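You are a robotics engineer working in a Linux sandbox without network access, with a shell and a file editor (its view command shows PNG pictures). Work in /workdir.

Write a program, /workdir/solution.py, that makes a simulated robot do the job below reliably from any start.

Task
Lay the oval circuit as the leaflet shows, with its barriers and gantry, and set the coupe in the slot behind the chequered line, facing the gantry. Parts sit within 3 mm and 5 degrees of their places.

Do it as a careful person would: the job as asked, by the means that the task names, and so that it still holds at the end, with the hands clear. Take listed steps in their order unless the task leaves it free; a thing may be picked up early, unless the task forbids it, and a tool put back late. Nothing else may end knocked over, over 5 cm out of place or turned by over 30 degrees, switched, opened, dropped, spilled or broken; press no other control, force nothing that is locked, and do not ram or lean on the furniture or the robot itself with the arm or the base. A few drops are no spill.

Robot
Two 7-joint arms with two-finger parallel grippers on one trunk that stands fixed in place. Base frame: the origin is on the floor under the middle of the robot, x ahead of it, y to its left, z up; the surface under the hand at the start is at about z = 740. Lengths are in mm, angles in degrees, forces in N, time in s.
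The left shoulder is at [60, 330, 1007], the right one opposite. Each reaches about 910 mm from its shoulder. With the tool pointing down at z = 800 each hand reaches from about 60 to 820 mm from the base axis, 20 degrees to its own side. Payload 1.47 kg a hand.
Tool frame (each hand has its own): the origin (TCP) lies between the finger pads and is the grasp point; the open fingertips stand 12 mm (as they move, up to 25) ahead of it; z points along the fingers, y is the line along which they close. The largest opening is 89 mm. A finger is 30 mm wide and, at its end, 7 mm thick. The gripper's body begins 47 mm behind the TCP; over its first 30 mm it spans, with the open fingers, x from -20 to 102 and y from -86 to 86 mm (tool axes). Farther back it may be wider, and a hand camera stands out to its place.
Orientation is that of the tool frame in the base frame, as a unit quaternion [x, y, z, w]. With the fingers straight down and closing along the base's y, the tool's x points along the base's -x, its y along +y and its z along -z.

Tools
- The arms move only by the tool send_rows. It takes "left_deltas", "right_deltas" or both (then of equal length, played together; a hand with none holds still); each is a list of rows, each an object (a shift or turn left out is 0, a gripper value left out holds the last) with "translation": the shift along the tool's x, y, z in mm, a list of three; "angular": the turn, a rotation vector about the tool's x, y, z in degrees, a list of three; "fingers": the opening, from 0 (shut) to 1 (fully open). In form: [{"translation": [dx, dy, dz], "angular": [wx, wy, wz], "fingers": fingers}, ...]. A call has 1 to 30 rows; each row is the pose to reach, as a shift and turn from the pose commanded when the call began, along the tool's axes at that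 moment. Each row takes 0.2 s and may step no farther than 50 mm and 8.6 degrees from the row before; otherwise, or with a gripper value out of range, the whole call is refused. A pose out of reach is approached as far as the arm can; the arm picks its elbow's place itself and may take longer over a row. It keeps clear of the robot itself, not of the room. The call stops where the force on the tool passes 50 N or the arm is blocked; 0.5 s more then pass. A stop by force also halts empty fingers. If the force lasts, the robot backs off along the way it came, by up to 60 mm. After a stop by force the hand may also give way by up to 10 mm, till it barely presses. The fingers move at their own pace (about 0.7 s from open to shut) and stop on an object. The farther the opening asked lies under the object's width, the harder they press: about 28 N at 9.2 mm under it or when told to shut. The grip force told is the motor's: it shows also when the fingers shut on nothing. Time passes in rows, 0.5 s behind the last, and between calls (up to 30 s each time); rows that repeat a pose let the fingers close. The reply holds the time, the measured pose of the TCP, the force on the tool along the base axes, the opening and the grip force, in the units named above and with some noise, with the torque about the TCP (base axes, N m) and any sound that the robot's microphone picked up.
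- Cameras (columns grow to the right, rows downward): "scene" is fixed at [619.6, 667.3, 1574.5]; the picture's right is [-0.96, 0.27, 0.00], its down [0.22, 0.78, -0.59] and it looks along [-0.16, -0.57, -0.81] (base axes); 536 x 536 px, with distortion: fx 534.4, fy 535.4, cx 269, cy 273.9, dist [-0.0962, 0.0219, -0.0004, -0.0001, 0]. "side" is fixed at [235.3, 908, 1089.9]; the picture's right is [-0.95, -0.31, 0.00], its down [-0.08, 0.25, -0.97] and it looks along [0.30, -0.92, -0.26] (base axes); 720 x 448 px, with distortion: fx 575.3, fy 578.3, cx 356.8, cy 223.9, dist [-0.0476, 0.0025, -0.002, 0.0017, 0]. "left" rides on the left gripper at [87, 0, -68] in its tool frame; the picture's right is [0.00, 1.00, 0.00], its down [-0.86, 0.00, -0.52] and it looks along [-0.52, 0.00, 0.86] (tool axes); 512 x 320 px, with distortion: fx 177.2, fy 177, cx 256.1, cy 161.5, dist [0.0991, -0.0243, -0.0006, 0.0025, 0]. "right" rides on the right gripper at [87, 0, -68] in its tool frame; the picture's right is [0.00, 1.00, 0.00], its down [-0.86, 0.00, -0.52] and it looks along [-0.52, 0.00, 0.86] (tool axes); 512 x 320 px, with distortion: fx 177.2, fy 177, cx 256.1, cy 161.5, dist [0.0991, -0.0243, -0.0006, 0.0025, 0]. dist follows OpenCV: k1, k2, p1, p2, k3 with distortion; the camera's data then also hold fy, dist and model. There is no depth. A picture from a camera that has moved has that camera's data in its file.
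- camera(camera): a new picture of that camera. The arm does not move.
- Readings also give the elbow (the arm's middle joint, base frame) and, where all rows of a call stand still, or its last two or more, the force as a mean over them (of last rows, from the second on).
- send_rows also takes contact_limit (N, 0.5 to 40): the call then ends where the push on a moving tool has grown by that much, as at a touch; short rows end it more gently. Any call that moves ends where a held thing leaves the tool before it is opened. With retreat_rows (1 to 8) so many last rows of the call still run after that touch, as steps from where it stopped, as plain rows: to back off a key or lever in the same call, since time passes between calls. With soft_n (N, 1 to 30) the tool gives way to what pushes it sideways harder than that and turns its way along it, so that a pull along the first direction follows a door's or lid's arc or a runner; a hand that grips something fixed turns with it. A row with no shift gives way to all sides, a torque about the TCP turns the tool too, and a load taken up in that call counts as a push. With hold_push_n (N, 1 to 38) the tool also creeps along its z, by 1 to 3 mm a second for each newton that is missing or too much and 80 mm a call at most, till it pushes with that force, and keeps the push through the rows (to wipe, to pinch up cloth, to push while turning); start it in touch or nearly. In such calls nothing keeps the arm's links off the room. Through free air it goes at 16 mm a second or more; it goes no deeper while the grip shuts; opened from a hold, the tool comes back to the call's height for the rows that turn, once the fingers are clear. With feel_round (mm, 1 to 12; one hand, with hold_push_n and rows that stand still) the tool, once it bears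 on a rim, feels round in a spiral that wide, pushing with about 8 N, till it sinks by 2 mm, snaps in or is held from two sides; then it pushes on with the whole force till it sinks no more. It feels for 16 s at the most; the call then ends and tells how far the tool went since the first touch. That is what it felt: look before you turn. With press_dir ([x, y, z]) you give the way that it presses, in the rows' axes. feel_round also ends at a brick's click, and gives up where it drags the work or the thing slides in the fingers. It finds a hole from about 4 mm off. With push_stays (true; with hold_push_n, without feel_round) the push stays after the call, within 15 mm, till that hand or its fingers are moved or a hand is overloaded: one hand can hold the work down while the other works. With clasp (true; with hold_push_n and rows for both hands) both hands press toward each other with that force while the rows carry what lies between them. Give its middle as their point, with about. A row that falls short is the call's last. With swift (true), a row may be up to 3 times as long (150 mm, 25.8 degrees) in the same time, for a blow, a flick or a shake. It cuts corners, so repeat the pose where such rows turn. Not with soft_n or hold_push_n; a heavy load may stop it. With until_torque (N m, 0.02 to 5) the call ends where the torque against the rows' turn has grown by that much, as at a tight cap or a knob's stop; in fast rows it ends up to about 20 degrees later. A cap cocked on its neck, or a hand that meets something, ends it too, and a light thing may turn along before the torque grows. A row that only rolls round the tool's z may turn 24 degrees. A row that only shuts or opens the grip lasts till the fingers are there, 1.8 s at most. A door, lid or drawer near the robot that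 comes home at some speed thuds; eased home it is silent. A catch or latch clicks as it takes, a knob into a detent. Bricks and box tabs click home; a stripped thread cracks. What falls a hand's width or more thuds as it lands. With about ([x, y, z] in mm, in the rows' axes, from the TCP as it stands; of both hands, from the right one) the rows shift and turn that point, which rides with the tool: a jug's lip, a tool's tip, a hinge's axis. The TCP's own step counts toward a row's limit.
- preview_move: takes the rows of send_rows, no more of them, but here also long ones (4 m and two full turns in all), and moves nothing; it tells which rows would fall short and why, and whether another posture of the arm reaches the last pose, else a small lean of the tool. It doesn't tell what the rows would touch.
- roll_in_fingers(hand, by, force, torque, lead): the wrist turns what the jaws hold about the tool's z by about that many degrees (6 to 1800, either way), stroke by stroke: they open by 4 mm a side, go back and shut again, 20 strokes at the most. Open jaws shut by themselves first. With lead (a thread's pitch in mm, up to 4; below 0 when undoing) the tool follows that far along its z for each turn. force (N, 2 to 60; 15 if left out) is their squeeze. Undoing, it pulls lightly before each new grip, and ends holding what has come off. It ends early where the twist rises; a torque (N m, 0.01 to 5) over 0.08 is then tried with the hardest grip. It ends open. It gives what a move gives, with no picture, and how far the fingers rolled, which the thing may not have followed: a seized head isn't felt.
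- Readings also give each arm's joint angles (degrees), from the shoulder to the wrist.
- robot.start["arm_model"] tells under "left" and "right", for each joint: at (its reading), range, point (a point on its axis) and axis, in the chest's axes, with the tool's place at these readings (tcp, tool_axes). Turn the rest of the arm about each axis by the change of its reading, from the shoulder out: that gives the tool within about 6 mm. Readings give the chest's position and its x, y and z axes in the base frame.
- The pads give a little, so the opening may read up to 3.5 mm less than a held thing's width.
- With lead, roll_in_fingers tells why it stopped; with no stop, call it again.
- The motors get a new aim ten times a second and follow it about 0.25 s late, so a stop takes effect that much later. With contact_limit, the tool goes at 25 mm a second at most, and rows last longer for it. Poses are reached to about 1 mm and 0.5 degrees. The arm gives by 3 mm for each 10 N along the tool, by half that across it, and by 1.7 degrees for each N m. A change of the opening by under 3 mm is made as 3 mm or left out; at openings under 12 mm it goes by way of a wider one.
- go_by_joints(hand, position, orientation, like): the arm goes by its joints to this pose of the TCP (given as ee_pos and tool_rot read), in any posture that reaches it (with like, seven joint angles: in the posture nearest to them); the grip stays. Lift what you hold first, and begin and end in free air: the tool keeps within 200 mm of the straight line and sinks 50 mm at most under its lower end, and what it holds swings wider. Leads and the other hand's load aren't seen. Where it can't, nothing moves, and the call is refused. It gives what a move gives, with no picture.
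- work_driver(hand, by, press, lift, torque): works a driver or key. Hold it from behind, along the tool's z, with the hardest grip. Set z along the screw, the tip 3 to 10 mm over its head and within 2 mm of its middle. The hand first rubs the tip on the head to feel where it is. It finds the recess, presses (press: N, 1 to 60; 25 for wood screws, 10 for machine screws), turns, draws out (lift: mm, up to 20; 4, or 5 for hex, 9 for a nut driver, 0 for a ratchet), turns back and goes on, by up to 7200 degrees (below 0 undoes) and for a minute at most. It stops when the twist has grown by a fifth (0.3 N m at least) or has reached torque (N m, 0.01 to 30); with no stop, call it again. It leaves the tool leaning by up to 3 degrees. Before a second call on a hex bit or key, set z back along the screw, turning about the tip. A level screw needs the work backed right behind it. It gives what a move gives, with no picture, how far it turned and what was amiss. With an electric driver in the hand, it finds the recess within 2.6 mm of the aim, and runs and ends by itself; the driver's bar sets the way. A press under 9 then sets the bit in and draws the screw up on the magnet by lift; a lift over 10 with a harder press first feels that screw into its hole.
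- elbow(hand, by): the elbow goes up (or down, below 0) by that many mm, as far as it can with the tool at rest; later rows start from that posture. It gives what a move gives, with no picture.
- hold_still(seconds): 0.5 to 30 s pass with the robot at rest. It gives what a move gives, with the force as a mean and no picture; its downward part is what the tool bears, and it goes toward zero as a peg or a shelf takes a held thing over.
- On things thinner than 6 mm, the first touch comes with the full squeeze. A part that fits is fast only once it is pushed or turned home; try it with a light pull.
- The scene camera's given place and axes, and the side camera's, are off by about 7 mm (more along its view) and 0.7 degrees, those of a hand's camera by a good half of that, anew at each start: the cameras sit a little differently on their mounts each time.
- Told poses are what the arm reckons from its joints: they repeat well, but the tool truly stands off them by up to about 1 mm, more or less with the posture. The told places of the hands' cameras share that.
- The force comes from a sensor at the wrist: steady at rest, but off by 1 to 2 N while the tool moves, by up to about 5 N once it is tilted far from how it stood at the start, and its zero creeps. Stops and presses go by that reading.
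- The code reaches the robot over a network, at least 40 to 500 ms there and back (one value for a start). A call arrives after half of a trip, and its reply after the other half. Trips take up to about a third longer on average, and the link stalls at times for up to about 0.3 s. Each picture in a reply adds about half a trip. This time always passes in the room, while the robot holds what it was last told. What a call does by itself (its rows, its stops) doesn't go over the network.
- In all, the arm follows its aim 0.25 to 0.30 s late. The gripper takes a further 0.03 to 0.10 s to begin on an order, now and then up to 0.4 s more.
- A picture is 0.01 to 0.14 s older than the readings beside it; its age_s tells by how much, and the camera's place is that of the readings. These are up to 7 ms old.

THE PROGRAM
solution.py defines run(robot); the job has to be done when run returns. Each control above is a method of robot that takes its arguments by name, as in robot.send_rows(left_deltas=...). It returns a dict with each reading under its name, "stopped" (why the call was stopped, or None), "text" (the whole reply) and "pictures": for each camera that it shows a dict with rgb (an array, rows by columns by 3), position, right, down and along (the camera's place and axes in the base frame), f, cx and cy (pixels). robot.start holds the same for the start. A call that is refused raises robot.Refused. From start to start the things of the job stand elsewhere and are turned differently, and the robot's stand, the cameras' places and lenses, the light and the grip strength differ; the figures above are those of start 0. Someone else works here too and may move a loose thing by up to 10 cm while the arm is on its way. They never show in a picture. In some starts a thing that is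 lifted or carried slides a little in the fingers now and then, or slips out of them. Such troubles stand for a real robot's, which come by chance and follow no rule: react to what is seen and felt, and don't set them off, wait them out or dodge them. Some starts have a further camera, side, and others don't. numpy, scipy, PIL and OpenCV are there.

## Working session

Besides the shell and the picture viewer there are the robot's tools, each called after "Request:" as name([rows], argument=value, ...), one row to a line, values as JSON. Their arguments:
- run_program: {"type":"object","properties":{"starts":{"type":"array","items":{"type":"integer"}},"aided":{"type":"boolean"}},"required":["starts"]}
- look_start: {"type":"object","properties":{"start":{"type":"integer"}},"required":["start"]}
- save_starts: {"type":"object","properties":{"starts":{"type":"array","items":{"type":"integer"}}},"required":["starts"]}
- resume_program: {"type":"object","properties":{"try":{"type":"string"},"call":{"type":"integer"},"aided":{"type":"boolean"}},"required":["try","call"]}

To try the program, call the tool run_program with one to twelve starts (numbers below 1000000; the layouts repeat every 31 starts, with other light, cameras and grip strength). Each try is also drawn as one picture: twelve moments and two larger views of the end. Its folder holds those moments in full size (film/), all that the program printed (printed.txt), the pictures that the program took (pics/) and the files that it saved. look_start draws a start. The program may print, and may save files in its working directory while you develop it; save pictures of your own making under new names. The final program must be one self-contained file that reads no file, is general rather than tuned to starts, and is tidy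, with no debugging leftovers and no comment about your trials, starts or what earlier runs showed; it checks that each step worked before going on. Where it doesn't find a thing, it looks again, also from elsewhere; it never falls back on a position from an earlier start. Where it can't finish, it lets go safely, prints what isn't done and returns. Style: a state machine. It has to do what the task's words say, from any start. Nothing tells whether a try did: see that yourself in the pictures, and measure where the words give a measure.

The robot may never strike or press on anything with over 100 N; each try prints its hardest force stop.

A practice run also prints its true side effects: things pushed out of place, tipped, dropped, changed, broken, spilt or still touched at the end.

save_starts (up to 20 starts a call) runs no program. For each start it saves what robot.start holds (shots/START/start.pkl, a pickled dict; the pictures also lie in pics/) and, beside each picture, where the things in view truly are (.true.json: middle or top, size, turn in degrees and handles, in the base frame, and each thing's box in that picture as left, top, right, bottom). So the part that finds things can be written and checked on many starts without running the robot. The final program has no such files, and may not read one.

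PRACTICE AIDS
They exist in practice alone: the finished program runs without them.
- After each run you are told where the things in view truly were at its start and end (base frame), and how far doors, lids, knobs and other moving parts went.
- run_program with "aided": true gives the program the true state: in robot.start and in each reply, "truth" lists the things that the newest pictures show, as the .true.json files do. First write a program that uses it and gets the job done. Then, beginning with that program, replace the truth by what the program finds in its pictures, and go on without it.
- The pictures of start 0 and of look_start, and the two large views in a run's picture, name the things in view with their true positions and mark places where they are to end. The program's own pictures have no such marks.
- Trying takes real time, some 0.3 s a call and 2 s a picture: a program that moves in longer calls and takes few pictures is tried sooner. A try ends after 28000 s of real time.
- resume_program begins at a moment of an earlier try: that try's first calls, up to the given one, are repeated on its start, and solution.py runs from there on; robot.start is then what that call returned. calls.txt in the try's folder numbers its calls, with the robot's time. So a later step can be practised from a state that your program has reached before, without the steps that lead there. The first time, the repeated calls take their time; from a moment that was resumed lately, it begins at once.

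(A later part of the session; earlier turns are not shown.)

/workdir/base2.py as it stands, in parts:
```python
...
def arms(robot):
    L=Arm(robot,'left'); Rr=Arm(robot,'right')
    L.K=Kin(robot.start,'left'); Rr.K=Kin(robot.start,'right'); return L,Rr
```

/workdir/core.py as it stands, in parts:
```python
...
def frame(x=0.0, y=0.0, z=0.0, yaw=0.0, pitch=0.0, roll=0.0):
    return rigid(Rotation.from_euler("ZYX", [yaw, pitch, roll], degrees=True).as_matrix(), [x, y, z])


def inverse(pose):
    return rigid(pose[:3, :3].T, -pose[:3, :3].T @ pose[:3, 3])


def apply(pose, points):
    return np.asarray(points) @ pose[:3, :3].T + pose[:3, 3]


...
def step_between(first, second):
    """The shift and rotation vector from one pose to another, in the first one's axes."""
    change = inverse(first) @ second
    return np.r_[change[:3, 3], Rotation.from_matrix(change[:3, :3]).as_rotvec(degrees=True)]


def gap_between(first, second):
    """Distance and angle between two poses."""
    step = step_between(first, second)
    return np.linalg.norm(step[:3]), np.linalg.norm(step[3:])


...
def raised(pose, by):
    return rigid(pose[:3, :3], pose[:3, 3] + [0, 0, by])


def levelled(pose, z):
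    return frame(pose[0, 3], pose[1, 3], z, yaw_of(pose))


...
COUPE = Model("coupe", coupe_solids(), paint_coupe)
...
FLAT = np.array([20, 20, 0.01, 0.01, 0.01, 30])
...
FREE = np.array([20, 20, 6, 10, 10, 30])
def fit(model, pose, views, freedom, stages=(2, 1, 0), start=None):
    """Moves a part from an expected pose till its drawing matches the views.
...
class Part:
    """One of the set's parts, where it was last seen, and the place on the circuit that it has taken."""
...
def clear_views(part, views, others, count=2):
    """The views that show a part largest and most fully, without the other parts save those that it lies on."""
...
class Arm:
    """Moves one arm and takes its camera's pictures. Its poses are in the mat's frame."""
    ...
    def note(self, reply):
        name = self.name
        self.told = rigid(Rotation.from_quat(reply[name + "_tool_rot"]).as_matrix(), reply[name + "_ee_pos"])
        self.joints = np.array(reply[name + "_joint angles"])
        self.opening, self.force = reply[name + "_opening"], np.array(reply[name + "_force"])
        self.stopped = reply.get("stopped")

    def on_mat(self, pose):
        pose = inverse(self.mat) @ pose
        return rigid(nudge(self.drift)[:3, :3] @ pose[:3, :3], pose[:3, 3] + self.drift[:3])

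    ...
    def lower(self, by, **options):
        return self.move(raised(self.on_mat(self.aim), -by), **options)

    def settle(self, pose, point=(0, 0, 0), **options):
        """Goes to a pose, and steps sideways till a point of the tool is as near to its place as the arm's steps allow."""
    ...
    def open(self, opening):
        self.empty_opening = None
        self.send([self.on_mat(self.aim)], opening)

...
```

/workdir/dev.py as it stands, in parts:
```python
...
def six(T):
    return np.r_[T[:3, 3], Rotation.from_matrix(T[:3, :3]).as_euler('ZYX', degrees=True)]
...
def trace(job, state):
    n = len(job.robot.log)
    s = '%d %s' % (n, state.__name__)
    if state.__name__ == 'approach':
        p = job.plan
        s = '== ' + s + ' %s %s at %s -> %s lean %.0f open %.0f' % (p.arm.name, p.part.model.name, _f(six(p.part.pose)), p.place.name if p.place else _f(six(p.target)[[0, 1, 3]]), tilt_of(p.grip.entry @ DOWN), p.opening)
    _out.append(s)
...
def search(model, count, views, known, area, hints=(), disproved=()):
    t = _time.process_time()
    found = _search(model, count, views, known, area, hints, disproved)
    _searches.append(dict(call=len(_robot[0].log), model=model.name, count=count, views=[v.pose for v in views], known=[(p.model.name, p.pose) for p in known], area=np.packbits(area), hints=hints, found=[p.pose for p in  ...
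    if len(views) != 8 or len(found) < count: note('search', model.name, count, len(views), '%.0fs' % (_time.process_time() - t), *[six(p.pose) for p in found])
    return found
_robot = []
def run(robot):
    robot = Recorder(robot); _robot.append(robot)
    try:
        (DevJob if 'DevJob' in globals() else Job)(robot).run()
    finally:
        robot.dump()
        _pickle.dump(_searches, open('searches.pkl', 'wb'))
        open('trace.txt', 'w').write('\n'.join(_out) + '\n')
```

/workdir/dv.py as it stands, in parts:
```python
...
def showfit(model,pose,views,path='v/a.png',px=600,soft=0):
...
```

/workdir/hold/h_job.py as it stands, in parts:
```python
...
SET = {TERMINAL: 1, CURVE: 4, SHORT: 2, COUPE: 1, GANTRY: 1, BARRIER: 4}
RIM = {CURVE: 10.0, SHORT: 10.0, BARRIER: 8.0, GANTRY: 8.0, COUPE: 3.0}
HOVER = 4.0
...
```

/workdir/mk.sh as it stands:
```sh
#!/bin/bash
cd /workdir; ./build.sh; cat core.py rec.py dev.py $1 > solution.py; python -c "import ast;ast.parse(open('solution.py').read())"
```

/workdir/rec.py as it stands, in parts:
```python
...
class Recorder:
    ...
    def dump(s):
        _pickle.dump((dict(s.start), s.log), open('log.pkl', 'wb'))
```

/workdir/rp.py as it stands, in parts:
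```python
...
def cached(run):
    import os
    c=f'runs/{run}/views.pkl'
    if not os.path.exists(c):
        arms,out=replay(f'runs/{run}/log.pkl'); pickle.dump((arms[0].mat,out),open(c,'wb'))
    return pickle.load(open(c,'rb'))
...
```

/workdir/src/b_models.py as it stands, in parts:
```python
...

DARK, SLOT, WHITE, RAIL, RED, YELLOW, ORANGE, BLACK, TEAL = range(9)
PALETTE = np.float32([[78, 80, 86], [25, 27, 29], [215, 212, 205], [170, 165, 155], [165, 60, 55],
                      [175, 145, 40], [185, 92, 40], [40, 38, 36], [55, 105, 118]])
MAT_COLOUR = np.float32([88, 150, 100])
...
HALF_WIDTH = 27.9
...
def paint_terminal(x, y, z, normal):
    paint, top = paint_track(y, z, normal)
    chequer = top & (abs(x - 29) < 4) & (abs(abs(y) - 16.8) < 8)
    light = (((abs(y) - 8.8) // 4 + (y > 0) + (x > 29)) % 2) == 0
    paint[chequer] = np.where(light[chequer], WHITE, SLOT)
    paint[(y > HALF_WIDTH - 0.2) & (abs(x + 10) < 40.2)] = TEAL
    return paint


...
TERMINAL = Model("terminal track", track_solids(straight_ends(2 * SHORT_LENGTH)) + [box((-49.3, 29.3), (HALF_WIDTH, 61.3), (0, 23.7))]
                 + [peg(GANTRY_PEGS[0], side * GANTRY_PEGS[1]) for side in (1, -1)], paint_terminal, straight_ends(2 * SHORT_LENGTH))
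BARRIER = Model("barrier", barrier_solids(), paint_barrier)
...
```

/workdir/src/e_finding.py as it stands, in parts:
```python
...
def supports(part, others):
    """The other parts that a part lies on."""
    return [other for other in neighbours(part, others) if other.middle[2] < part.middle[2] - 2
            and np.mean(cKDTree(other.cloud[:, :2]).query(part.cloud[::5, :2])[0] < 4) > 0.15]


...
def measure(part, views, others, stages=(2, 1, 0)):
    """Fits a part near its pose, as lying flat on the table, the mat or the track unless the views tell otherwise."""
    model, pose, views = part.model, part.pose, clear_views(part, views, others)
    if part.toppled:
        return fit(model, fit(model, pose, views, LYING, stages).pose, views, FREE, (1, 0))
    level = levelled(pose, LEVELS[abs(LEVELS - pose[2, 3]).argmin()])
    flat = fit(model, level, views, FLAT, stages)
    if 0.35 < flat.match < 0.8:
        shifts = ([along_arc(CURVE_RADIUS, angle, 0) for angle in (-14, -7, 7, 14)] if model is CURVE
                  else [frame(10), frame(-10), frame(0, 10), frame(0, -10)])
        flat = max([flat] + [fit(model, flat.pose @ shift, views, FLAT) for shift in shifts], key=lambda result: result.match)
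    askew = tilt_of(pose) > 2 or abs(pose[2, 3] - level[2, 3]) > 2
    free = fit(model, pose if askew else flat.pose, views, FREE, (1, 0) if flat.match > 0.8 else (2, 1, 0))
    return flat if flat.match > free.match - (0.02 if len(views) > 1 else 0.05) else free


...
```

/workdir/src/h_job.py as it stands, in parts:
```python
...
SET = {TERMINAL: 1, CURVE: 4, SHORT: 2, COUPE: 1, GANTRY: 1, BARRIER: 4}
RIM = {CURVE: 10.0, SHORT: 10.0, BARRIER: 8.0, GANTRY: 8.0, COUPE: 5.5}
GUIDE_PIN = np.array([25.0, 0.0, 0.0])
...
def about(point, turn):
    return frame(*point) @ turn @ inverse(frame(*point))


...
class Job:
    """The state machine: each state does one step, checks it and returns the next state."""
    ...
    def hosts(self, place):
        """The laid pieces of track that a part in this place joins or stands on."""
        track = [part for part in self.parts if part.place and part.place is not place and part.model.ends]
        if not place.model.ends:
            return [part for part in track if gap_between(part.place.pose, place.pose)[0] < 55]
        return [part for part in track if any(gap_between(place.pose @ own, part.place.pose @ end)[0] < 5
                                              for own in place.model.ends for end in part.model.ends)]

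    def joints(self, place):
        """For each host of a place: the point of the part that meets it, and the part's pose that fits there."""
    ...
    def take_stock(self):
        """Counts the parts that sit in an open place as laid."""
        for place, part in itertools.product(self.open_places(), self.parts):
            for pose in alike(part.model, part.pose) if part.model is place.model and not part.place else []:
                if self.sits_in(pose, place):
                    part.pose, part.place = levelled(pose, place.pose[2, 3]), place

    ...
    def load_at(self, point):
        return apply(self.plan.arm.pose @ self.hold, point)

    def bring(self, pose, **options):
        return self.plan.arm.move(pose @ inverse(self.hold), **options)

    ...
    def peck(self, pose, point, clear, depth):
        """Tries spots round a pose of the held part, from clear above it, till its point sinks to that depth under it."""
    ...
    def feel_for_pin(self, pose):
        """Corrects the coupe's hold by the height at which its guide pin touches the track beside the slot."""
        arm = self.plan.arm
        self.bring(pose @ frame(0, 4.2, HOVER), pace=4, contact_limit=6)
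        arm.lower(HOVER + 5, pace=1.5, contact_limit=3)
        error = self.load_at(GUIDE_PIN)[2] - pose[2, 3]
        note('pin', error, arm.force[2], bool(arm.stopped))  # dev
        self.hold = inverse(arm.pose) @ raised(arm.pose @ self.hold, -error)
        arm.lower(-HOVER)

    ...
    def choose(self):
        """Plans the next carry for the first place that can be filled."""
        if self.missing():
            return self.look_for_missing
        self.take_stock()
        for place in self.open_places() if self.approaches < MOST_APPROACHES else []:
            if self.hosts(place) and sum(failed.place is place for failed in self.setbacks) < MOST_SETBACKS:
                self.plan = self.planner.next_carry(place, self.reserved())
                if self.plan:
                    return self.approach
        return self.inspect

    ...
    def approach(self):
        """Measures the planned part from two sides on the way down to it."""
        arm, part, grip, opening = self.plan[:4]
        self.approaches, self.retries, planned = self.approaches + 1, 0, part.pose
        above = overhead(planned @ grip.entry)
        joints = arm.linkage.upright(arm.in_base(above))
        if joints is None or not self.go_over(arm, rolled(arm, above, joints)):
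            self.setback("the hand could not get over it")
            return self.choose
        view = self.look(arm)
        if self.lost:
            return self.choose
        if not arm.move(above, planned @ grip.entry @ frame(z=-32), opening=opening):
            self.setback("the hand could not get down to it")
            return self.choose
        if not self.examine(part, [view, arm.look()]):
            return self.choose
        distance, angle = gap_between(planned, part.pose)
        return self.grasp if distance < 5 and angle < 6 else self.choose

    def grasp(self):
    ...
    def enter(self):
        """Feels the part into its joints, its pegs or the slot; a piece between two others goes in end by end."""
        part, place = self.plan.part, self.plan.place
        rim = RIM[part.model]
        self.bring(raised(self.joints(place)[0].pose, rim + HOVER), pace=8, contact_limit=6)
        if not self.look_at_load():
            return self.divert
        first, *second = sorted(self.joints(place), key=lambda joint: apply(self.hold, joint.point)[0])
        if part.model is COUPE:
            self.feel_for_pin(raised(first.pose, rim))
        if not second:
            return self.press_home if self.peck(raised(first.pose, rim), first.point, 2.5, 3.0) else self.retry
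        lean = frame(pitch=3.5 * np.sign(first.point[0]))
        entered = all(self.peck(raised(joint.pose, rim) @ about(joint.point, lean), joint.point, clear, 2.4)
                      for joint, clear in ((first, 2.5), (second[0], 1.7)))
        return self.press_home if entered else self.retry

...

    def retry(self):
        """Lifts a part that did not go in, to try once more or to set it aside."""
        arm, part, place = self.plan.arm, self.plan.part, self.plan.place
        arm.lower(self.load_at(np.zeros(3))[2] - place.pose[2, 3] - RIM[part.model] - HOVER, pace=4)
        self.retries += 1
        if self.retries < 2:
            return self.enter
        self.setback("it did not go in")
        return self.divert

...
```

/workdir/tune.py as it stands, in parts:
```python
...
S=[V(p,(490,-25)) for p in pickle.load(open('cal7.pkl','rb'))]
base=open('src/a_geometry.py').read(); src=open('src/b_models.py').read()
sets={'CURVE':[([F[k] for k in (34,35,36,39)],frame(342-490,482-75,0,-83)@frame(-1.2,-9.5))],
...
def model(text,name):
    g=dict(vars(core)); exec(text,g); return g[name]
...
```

View /workdir/v/a.png

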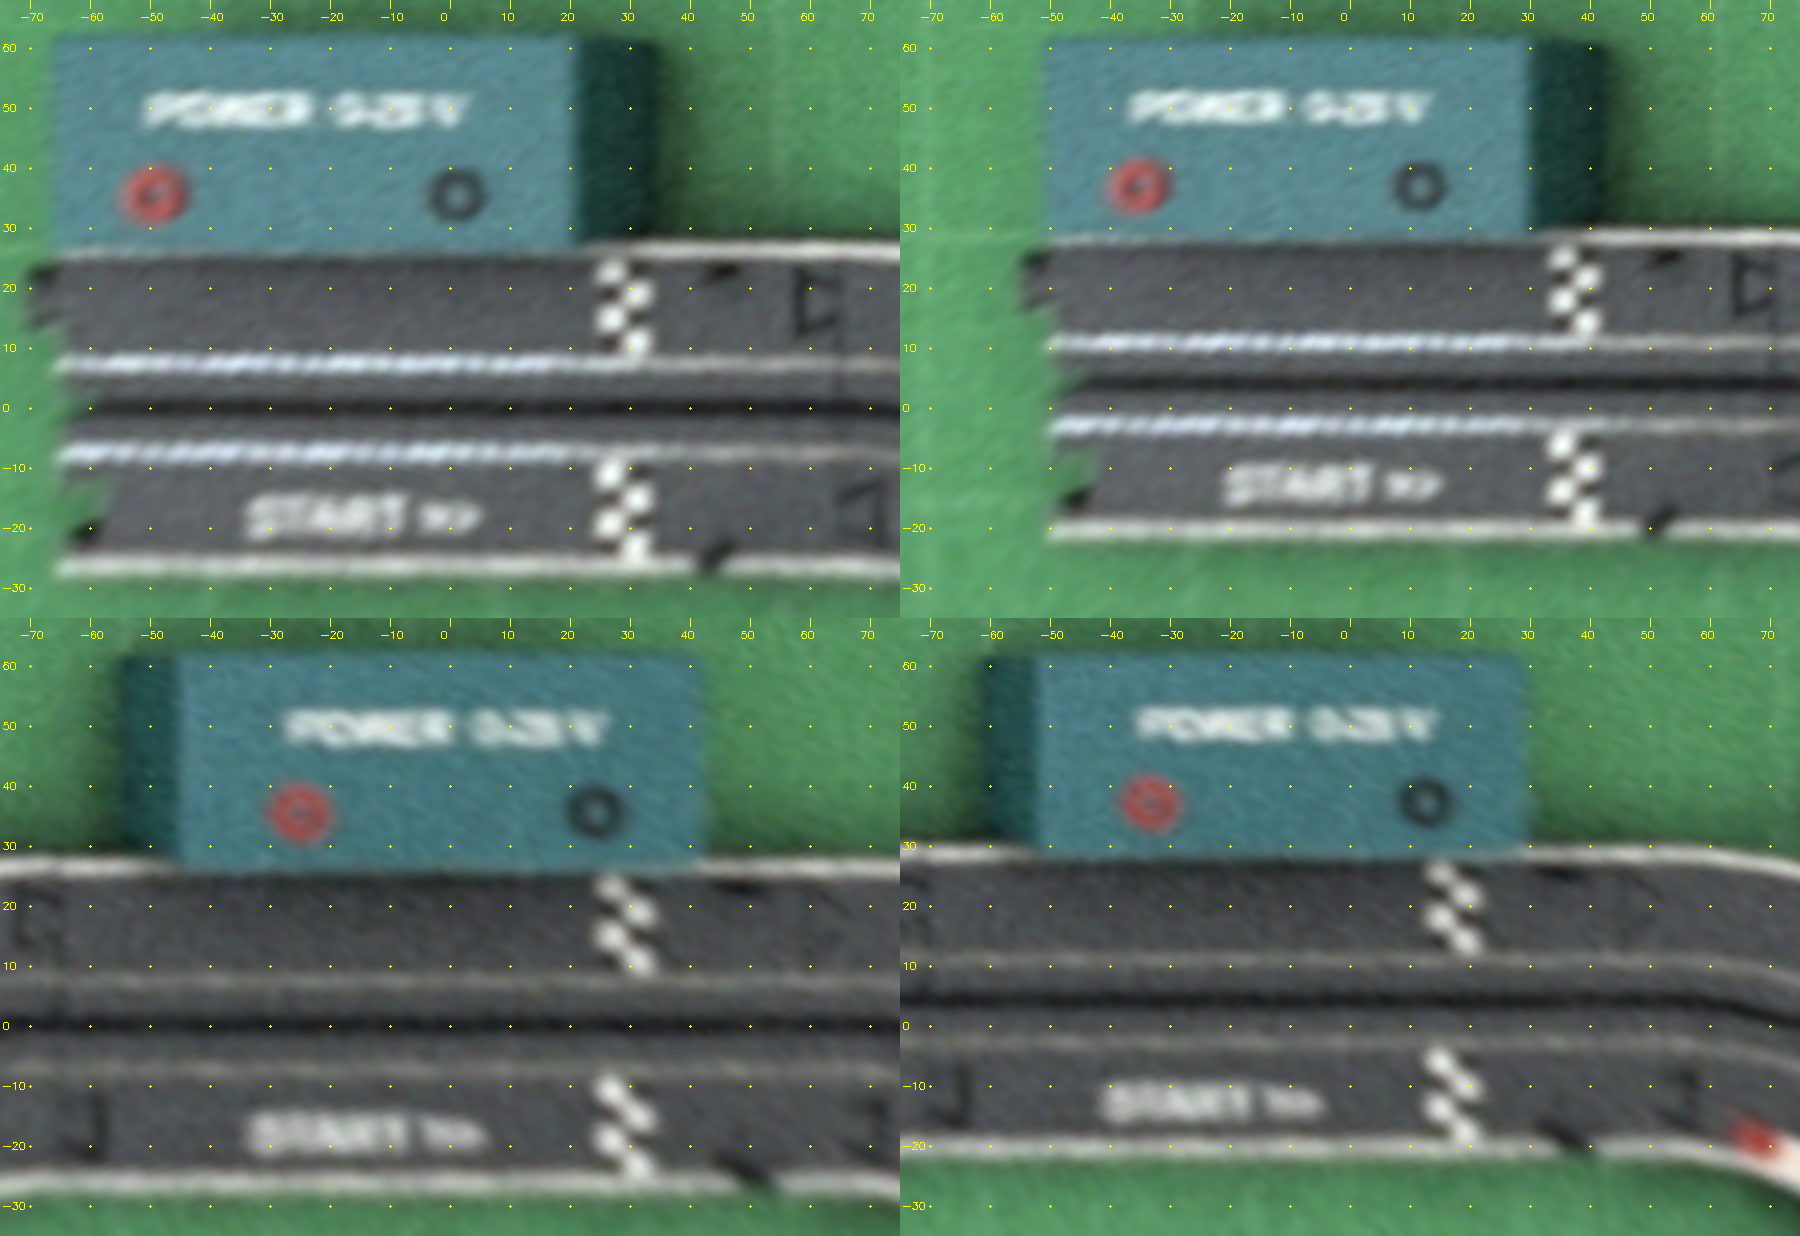

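```bash
cd /workdir && python - <<'E'
p='src/b_models.py'; s=open(p).read()
s=s.replace("DARK, SLOT, WHITE, RAIL, RED, YELLOW, ORANGE, BLACK, TEAL = range(9)","DARK, SLOT, WHITE, RAIL, RED, YELLOW, ORANGE, BLACK, TEAL, LETTERING = range(10)")
s=s.replace("[175, 145, 40], [185, 92, 40], [40, 38, 36], [55, 105, 118]])","[175, 145, 40], [185, 92, 40], [40, 38, 36], [55, 105, 118], [160, 170, 170]])")
s=s.replace('''    paint[(y > HALF_WIDTH - 0.2) & (abs(x + 10) < 40.2)] = TEAL
''','''    paint[top & (((abs(x + 20) < 13.2) & (abs(y + 17.7) < 2.9)) | ((abs(x - 0.8) < 4.8) & (abs(y + 18) < 1.9)))] = LETTERING
    paint[(y > HALF_WIDTH - 0.2) & (abs(x + 10) < 40.2)] = TEAL
    lid = (normal[:, 2] > 0.99) & (z > 20)
    paint[lid & (abs(x + 11) < 24.7) & (abs(y - 50.2) < 2.3) & (abs(x + 9.3) > 1.5)] = LETTERING
    for socket, colour in ((-34.3, RED), (12, BLACK)):
        paint[lid & (abs(np.hypot(x - socket, y - 37) - 3.1) < 1.3)] = colour
''')
open(p,'w').write(s)
p='src/h_job.py'; s=open(p).read()
s=s.replace("COUPE: 5.5}","COUPE: 3.0}")
open(p,'w').write(s)
p='dev.py'; s=open(p).read()
s=s.replace("_robot = []\n",'''_robot = []
_picture = Arm.picture
def _tagged(self):
    v = _picture(self); v.tag = (len(_robot[0].log), self.name, self.mount, self.opening, self.calibrated); return v
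Arm.picture = _tagged
_records = []
def _snap(job, kind, part, views, **more):
    _records.append(dict(kind=kind, call=len(_robot[0].log), part=job.parts.index(part), parts=[(p.model.name, p.pose, p.place.name if p.place else None) for p in job.parts],
                         views=[(v.tag, v.pose) for v in views], mat=job.arms[0].mat, **more))
_examine = Job.examine
def _ex(self, part, views):
    _snap(self, 'examine', part, views, state=_state[0]); return _examine(self, part, views)
Job.examine = _ex
_hosts = Job.measure_hosts
def _mh(self, place, view):
    for host in self.hosts(place): _snap(self, 'host', host, [view], state=_state[0])
    if self.plan.arm.loaded: _snap(self, 'load', self.plan.part, [view], state=_state[0], tool=self.plan.arm.pose)
    return _hosts(self, place, view)
Job.measure_hosts = _mh
_state = ['']
''')
s=s.replace("    n = len(job.robot.log)\n","    n = len(job.robot.log); _state[0] = state.__name__\n")
s=s.replace("        _pickle.dump(_searches,","        _pickle.dump(_records, open('records.pkl', 'wb'))\n        _pickle.dump(_searches,")
s=s.replace("views=[v.pose for v in views], known","views=[(v.tag, v.pose) for v in views], known")
open(p,'w').write(s)
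E
./mk.sh; cat > t5.py <<'E'
from rp import *
m,o=cached('013_start7'); o=dict(o)
T=frame(75,0.3,0,-90)
for i in (51,60,62,64,72,75,285,295,297,308,310,319,321):
    if i not in o: continue
    for d in (-1.5,1.5):
        r=fit(TERMINAL,T@frame(d),[o[i]],np.array([2, 2, 0.01, 0.01, 0.01, 2]),(2,1,0)); print(i,round(r.match,2),round(r.seen),six(r.pose)[[0,1,3]],end=' | ')
    print()
# barrier roll
m,o=cached('013_start2'); o=dict(o); print([i for i in o if 370<i<386 or 455<i<463])
for P,ids in ((frame(-89.6,146,10,-135.6),[i for i in o if 370<i<386]),(frame(70.1,145,10,134.8),[i for i in o if 370<i<386]),(frame(-90.4,145.4,10,-135.5),[i for i in o if 455<i<463])):
    vs=clear_views(Part(BARRIER,P),[o[i] for i in ids],[])
    a=fit(BARRIER,P,vs,FLAT); b=fit(BARRIER,a.pose,vs,FREE,(1,0)); print(a.match,six(a.pose),b.match,six(b.pose))
showfit(BARRIER,a.pose,vs,px=600)
E
python t5.py
```

```text
51 0.79 7908 [ 75.19   0.28 -90.06] | 51 0.79 7907 [ 75.18   0.2  -90.05] | 
60 0.0 0 [ 75.    1.8 -90. ] | 60 0.0 0 [ 75.   -1.2 -90. ] | 
62 0.63 13834 [ 74.92   1.21 -90.09] | 62 0.63 13568 [ 74.93   0.11 -90.12] | 
64 0.63 16360 [ 75.02   1.51 -90.06] | 64 0.64 15806 [ 74.99  -0.39 -90.11] | 
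75 0.77 7239 [ 75.33  -0.02 -90.13] | 75 0.78 7243 [ 75.34  -0.13 -90.13] | 
285 0.34 5821 [ 75.39   0.43 -90.1 ] | 285 0.34 5827 [ 75.39   0.41 -90.1 ] | 
295 0.32 6209 [ 75.32   0.87 -90.11] | 295 0.32 6208 [ 75.31   0.86 -90.1 ] | 
297 0.47 6071 [ 75.28   1.23 -90.23] | 297 0.47 6070 [ 75.27   1.15 -90.23] | 
308 0.36 7511 [ 75.37   0.56 -90.07] | 308 0.36 7505 [ 75.38   0.49 -90.05] | 
310 0.32 11552 [ 75.37   0.54 -89.97] | 310 0.33 11420 [ 75.46  -0.08 -89.88] | 
319 0.4 10356 [ 75.38   0.55 -90.03] | 319 0.4 10356 [ 75.38   0.55 -90.03] | 
321 0.46 7475 [ 75.21   0.68 -90.16] | 321 0.46 7475 [ 75.21   0.67 -90.15] | 
[372, 374, 376, 378, 380, 383, 385, 460, 462]
0.9021744794899996 [ -89.51  146.11   10.   -135.48    0.      0.  ] 0.9220023063031016 [ -88.49  145.35    9.79 -135.47    0.08    4.85]
0.8577122279163569 [ 70.13 144.89  10.   134.98  -0.     0.  ] 0.8772428751400799 [ 69.09 144.13   9.53 134.85  -0.6    5.36]
0.8687178118502077 [ -90.38  145.36   10.   -135.29   -0.      0.  ] 0.8909532685656188 [ -89.38  144.56    9.33 -135.47   -0.03    5.39]
match 0.862 {2: [101.0, 95.0, 80.0], 4: [64.0, 47.0, 38.0], 7: [28.0, 31.0, 26.0]}
match 0.875 {2: [113.0, 111.0, 104.0], 4: [53.0, 24.0, 18.0], 7: [54.0, 58.0, 51.0]}
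```

View /workdir/v/a.png

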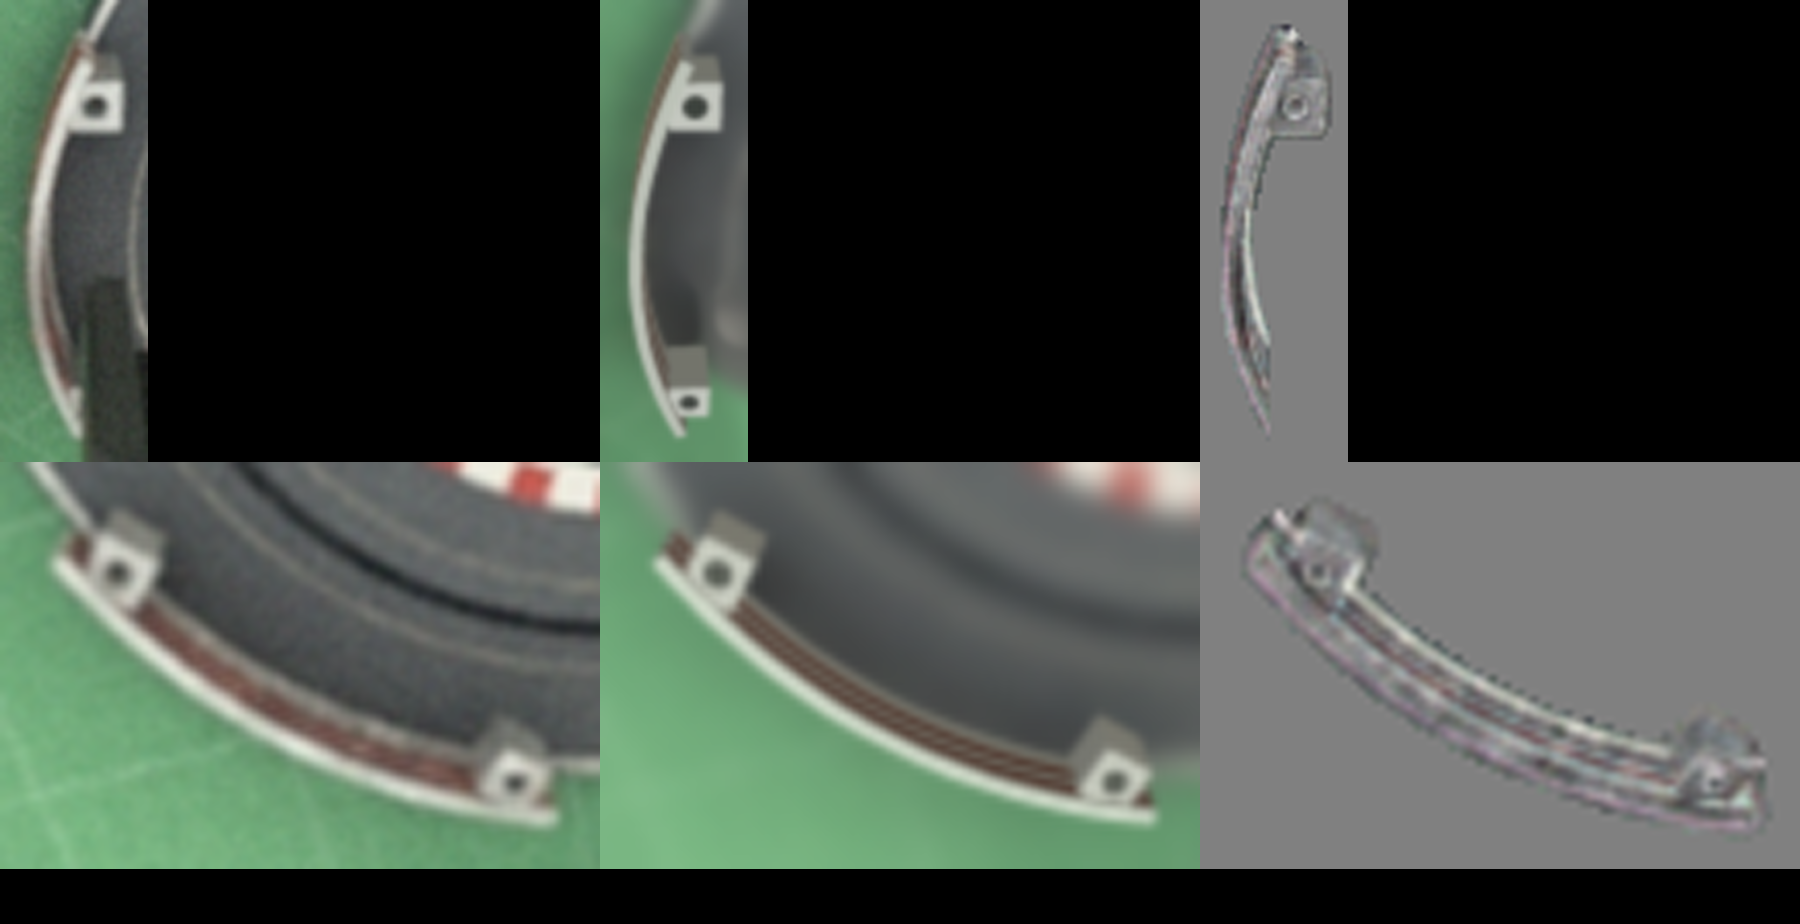

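```bash
cd /workdir && python - <<'E'
p='src/e_finding.py'; s=open(p).read()
s=s.replace("    return flat if flat.match > free.match - (0.02 if len(views) > 1 else 0.05) else free\n",
"    margin = 0.05 if len(views) < 2 or supports(part, others) else 0.02\n    return flat if flat.match > free.match - margin else free\n")
open(p,'w').write(s)
p='src/h_job.py'; s=open(p).read()
s=s.replace('''        distance, angle = gap_between(planned, part.pose)
        return self.grasp if distance < 5 and angle < 6 else self.choose
''','''        self.take_stock()
        distance, angle = gap_between(planned, part.pose)
        return self.grasp if distance < 5 and angle < 6 and not part.place else self.choose
''')
old=s[s.index("        first, *second = sorted(self.joints(place)"):s.index("    def retry(self):")]
new='''        joints = sorted(self.joints(place), key=lambda joint: apply(self.hold, joint.point)[0])
        lean = frame(pitch=3.5 * np.sign(joints[0].point[0]) * (len(joints) > 1 or part.model is COUPE))
        for (point, pose), clear in zip(joints, (2.5, 1.7)):
            pose = raised(pose, rim) @ about(point, lean)
            if part.model is COUPE:
                self.feel_for_pin(pose)
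            if not self.peck(pose, point, clear, 2.4 if len(joints) > 1 else 3.0):
                return self.retry
        return self.press_home

    def press_home(self):
        """Levels the part, lowers it the rest of the way, and feels whether it gets all the way down."""
        arm, part, place = self.plan.arm, self.plan.part, self.plan.place
        here, home = arm.on_mat(arm.aim) @ self.hold, place.pose[2, 3]
        height = min(here[2, 3], home + 6.5, apply(here, GUIDE_PIN)[2] + 0.5 if part.model is COUPE else np.inf)
        self.bring(levelled(here, height), pace=2, contact_limit=5)
        if part.model.ends and not arm.stopped:
            arm.settle(raised(place.pose, 2.0) @ inverse(self.hold), pace=1.5, contact_limit=8)
        arm.lower(max(self.load_at(np.zeros(3))[2] - home + 1.5, 1), pace=1.2, contact_limit=3)
        note('seat', step_between(place.pose, arm.pose @ self.hold), arm.force, bool(arm.stopped))  # dev
        return self.release if self.load_at(np.zeros(3))[2] < home + 2.5 else self.retry

'''
s=s.replace(old,new)
s=s.replace('''        error = self.load_at(GUIDE_PIN)[2] - pose[2, 3]
''','''        error = self.load_at(GUIDE_PIN)[2] - apply(pose, GUIDE_PIN)[2]
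''')
open(p,'w').write(s)
E
./mk.sh; cat > sm.py <<'E'
"""summary of runs: python sm.py 014"""
import sys,glob,pickle,re,numpy as np
IDEAL={'curved track piece':[(43,-118,755,45),(43,118,755,135),(-63,-118,755,-45),(-63,118,755,-135)],
'short track piece':[(-95,-32.5,751,90),(-95,32.5,751,90)],
'crash barrier':[(65.4,-140.4,764,45),(65.4,140.4,764,135),(-85.4,-140.4,764,-45),(-85.4,140.4,764,-135)],
'start gantry':[(75,-46,784,-90)],'racing coupe':[(75,12.8,764,-90)],'terminal track':[(92,0,758,-90)]}
def end_state(log,start):
    board=None
    for r in [start]+[r for _,_,r in log if isinstance(r,dict)]:
        for t in r.get('truth') or []:
            if t['name']=='circuit work board': board=t['centre']
        if board: break
    if not board: return 'no truth'
    T=[t for n,kw,r in [e for e in log if e[0]=='camera'][-6:] for t in r['truth']]
    out=[]
    for name,pl in IDEAL.items():
        for x,y,z,yaw in pl:
            c=[t for t in T if t['name']==name][::-1]
            if not c: out.append((99,name)); continue
            t=min(c,key=lambda t:round(np.hypot(t['centre'][0]-board[0]-x,t['centre'][1]-board[1]-y)/20))
            d=np.linalg.norm(np.array(t['centre'])-[board[0]+x,board[1]+y,z]); m=180 if name in('short track piece','start gantry') else 360
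            a=abs((t['yaw']-yaw+m/2)%m-m/2)
            out.append((max(d,a*0.6,t['tilt']*1.0),'%s d%.1f a%.0f t%s'%(name.split()[0]+name.split()[1][:2],d,a,t['tilt'])))
    out.sort(reverse=True)
    return ('OK  ' if out[0][0]<2.5 else 'BAD ')+'; '.join(o[1] for o in out[:2])
for d in sorted(glob.glob('runs/%s_start*'%sys.argv[1]),key=lambda d:int(d.split('start')[1])):
    try: start,log=pickle.load(open(d+'/log.pkl','rb')); tr=open(d+'/trace.txt').read()
    except Exception as e: print(d,e); continue
    c=lambda p:len(re.findall(p,tr))
    print(d.split('start')[1],'calls',len(log),'appr',c('== '),'pecks',c('peck '),'slip',c('recover'),'lose',c('LOSE'),'setb',c('SETBACK'),'retry',c(' retry'),'divert',c(' divert'),'amiss',c('AMISS'),'|',end_state(log,start))
E
python sm.py 013
```

```text
2 calls 496 appr 20 pecks 18 slip 3 lose 4 setb 1 retry 0 divert 0 amiss 2 | OK  crashba d1.5 a0 t0; crashba d1.5 a0 t0
7 calls 335 appr 13 pecks 16 slip 0 lose 1 setb 0 retry 0 divert 0 amiss 0 | OK  racingco d2.2 a0 t0; crashba d1.5 a0 t0
```

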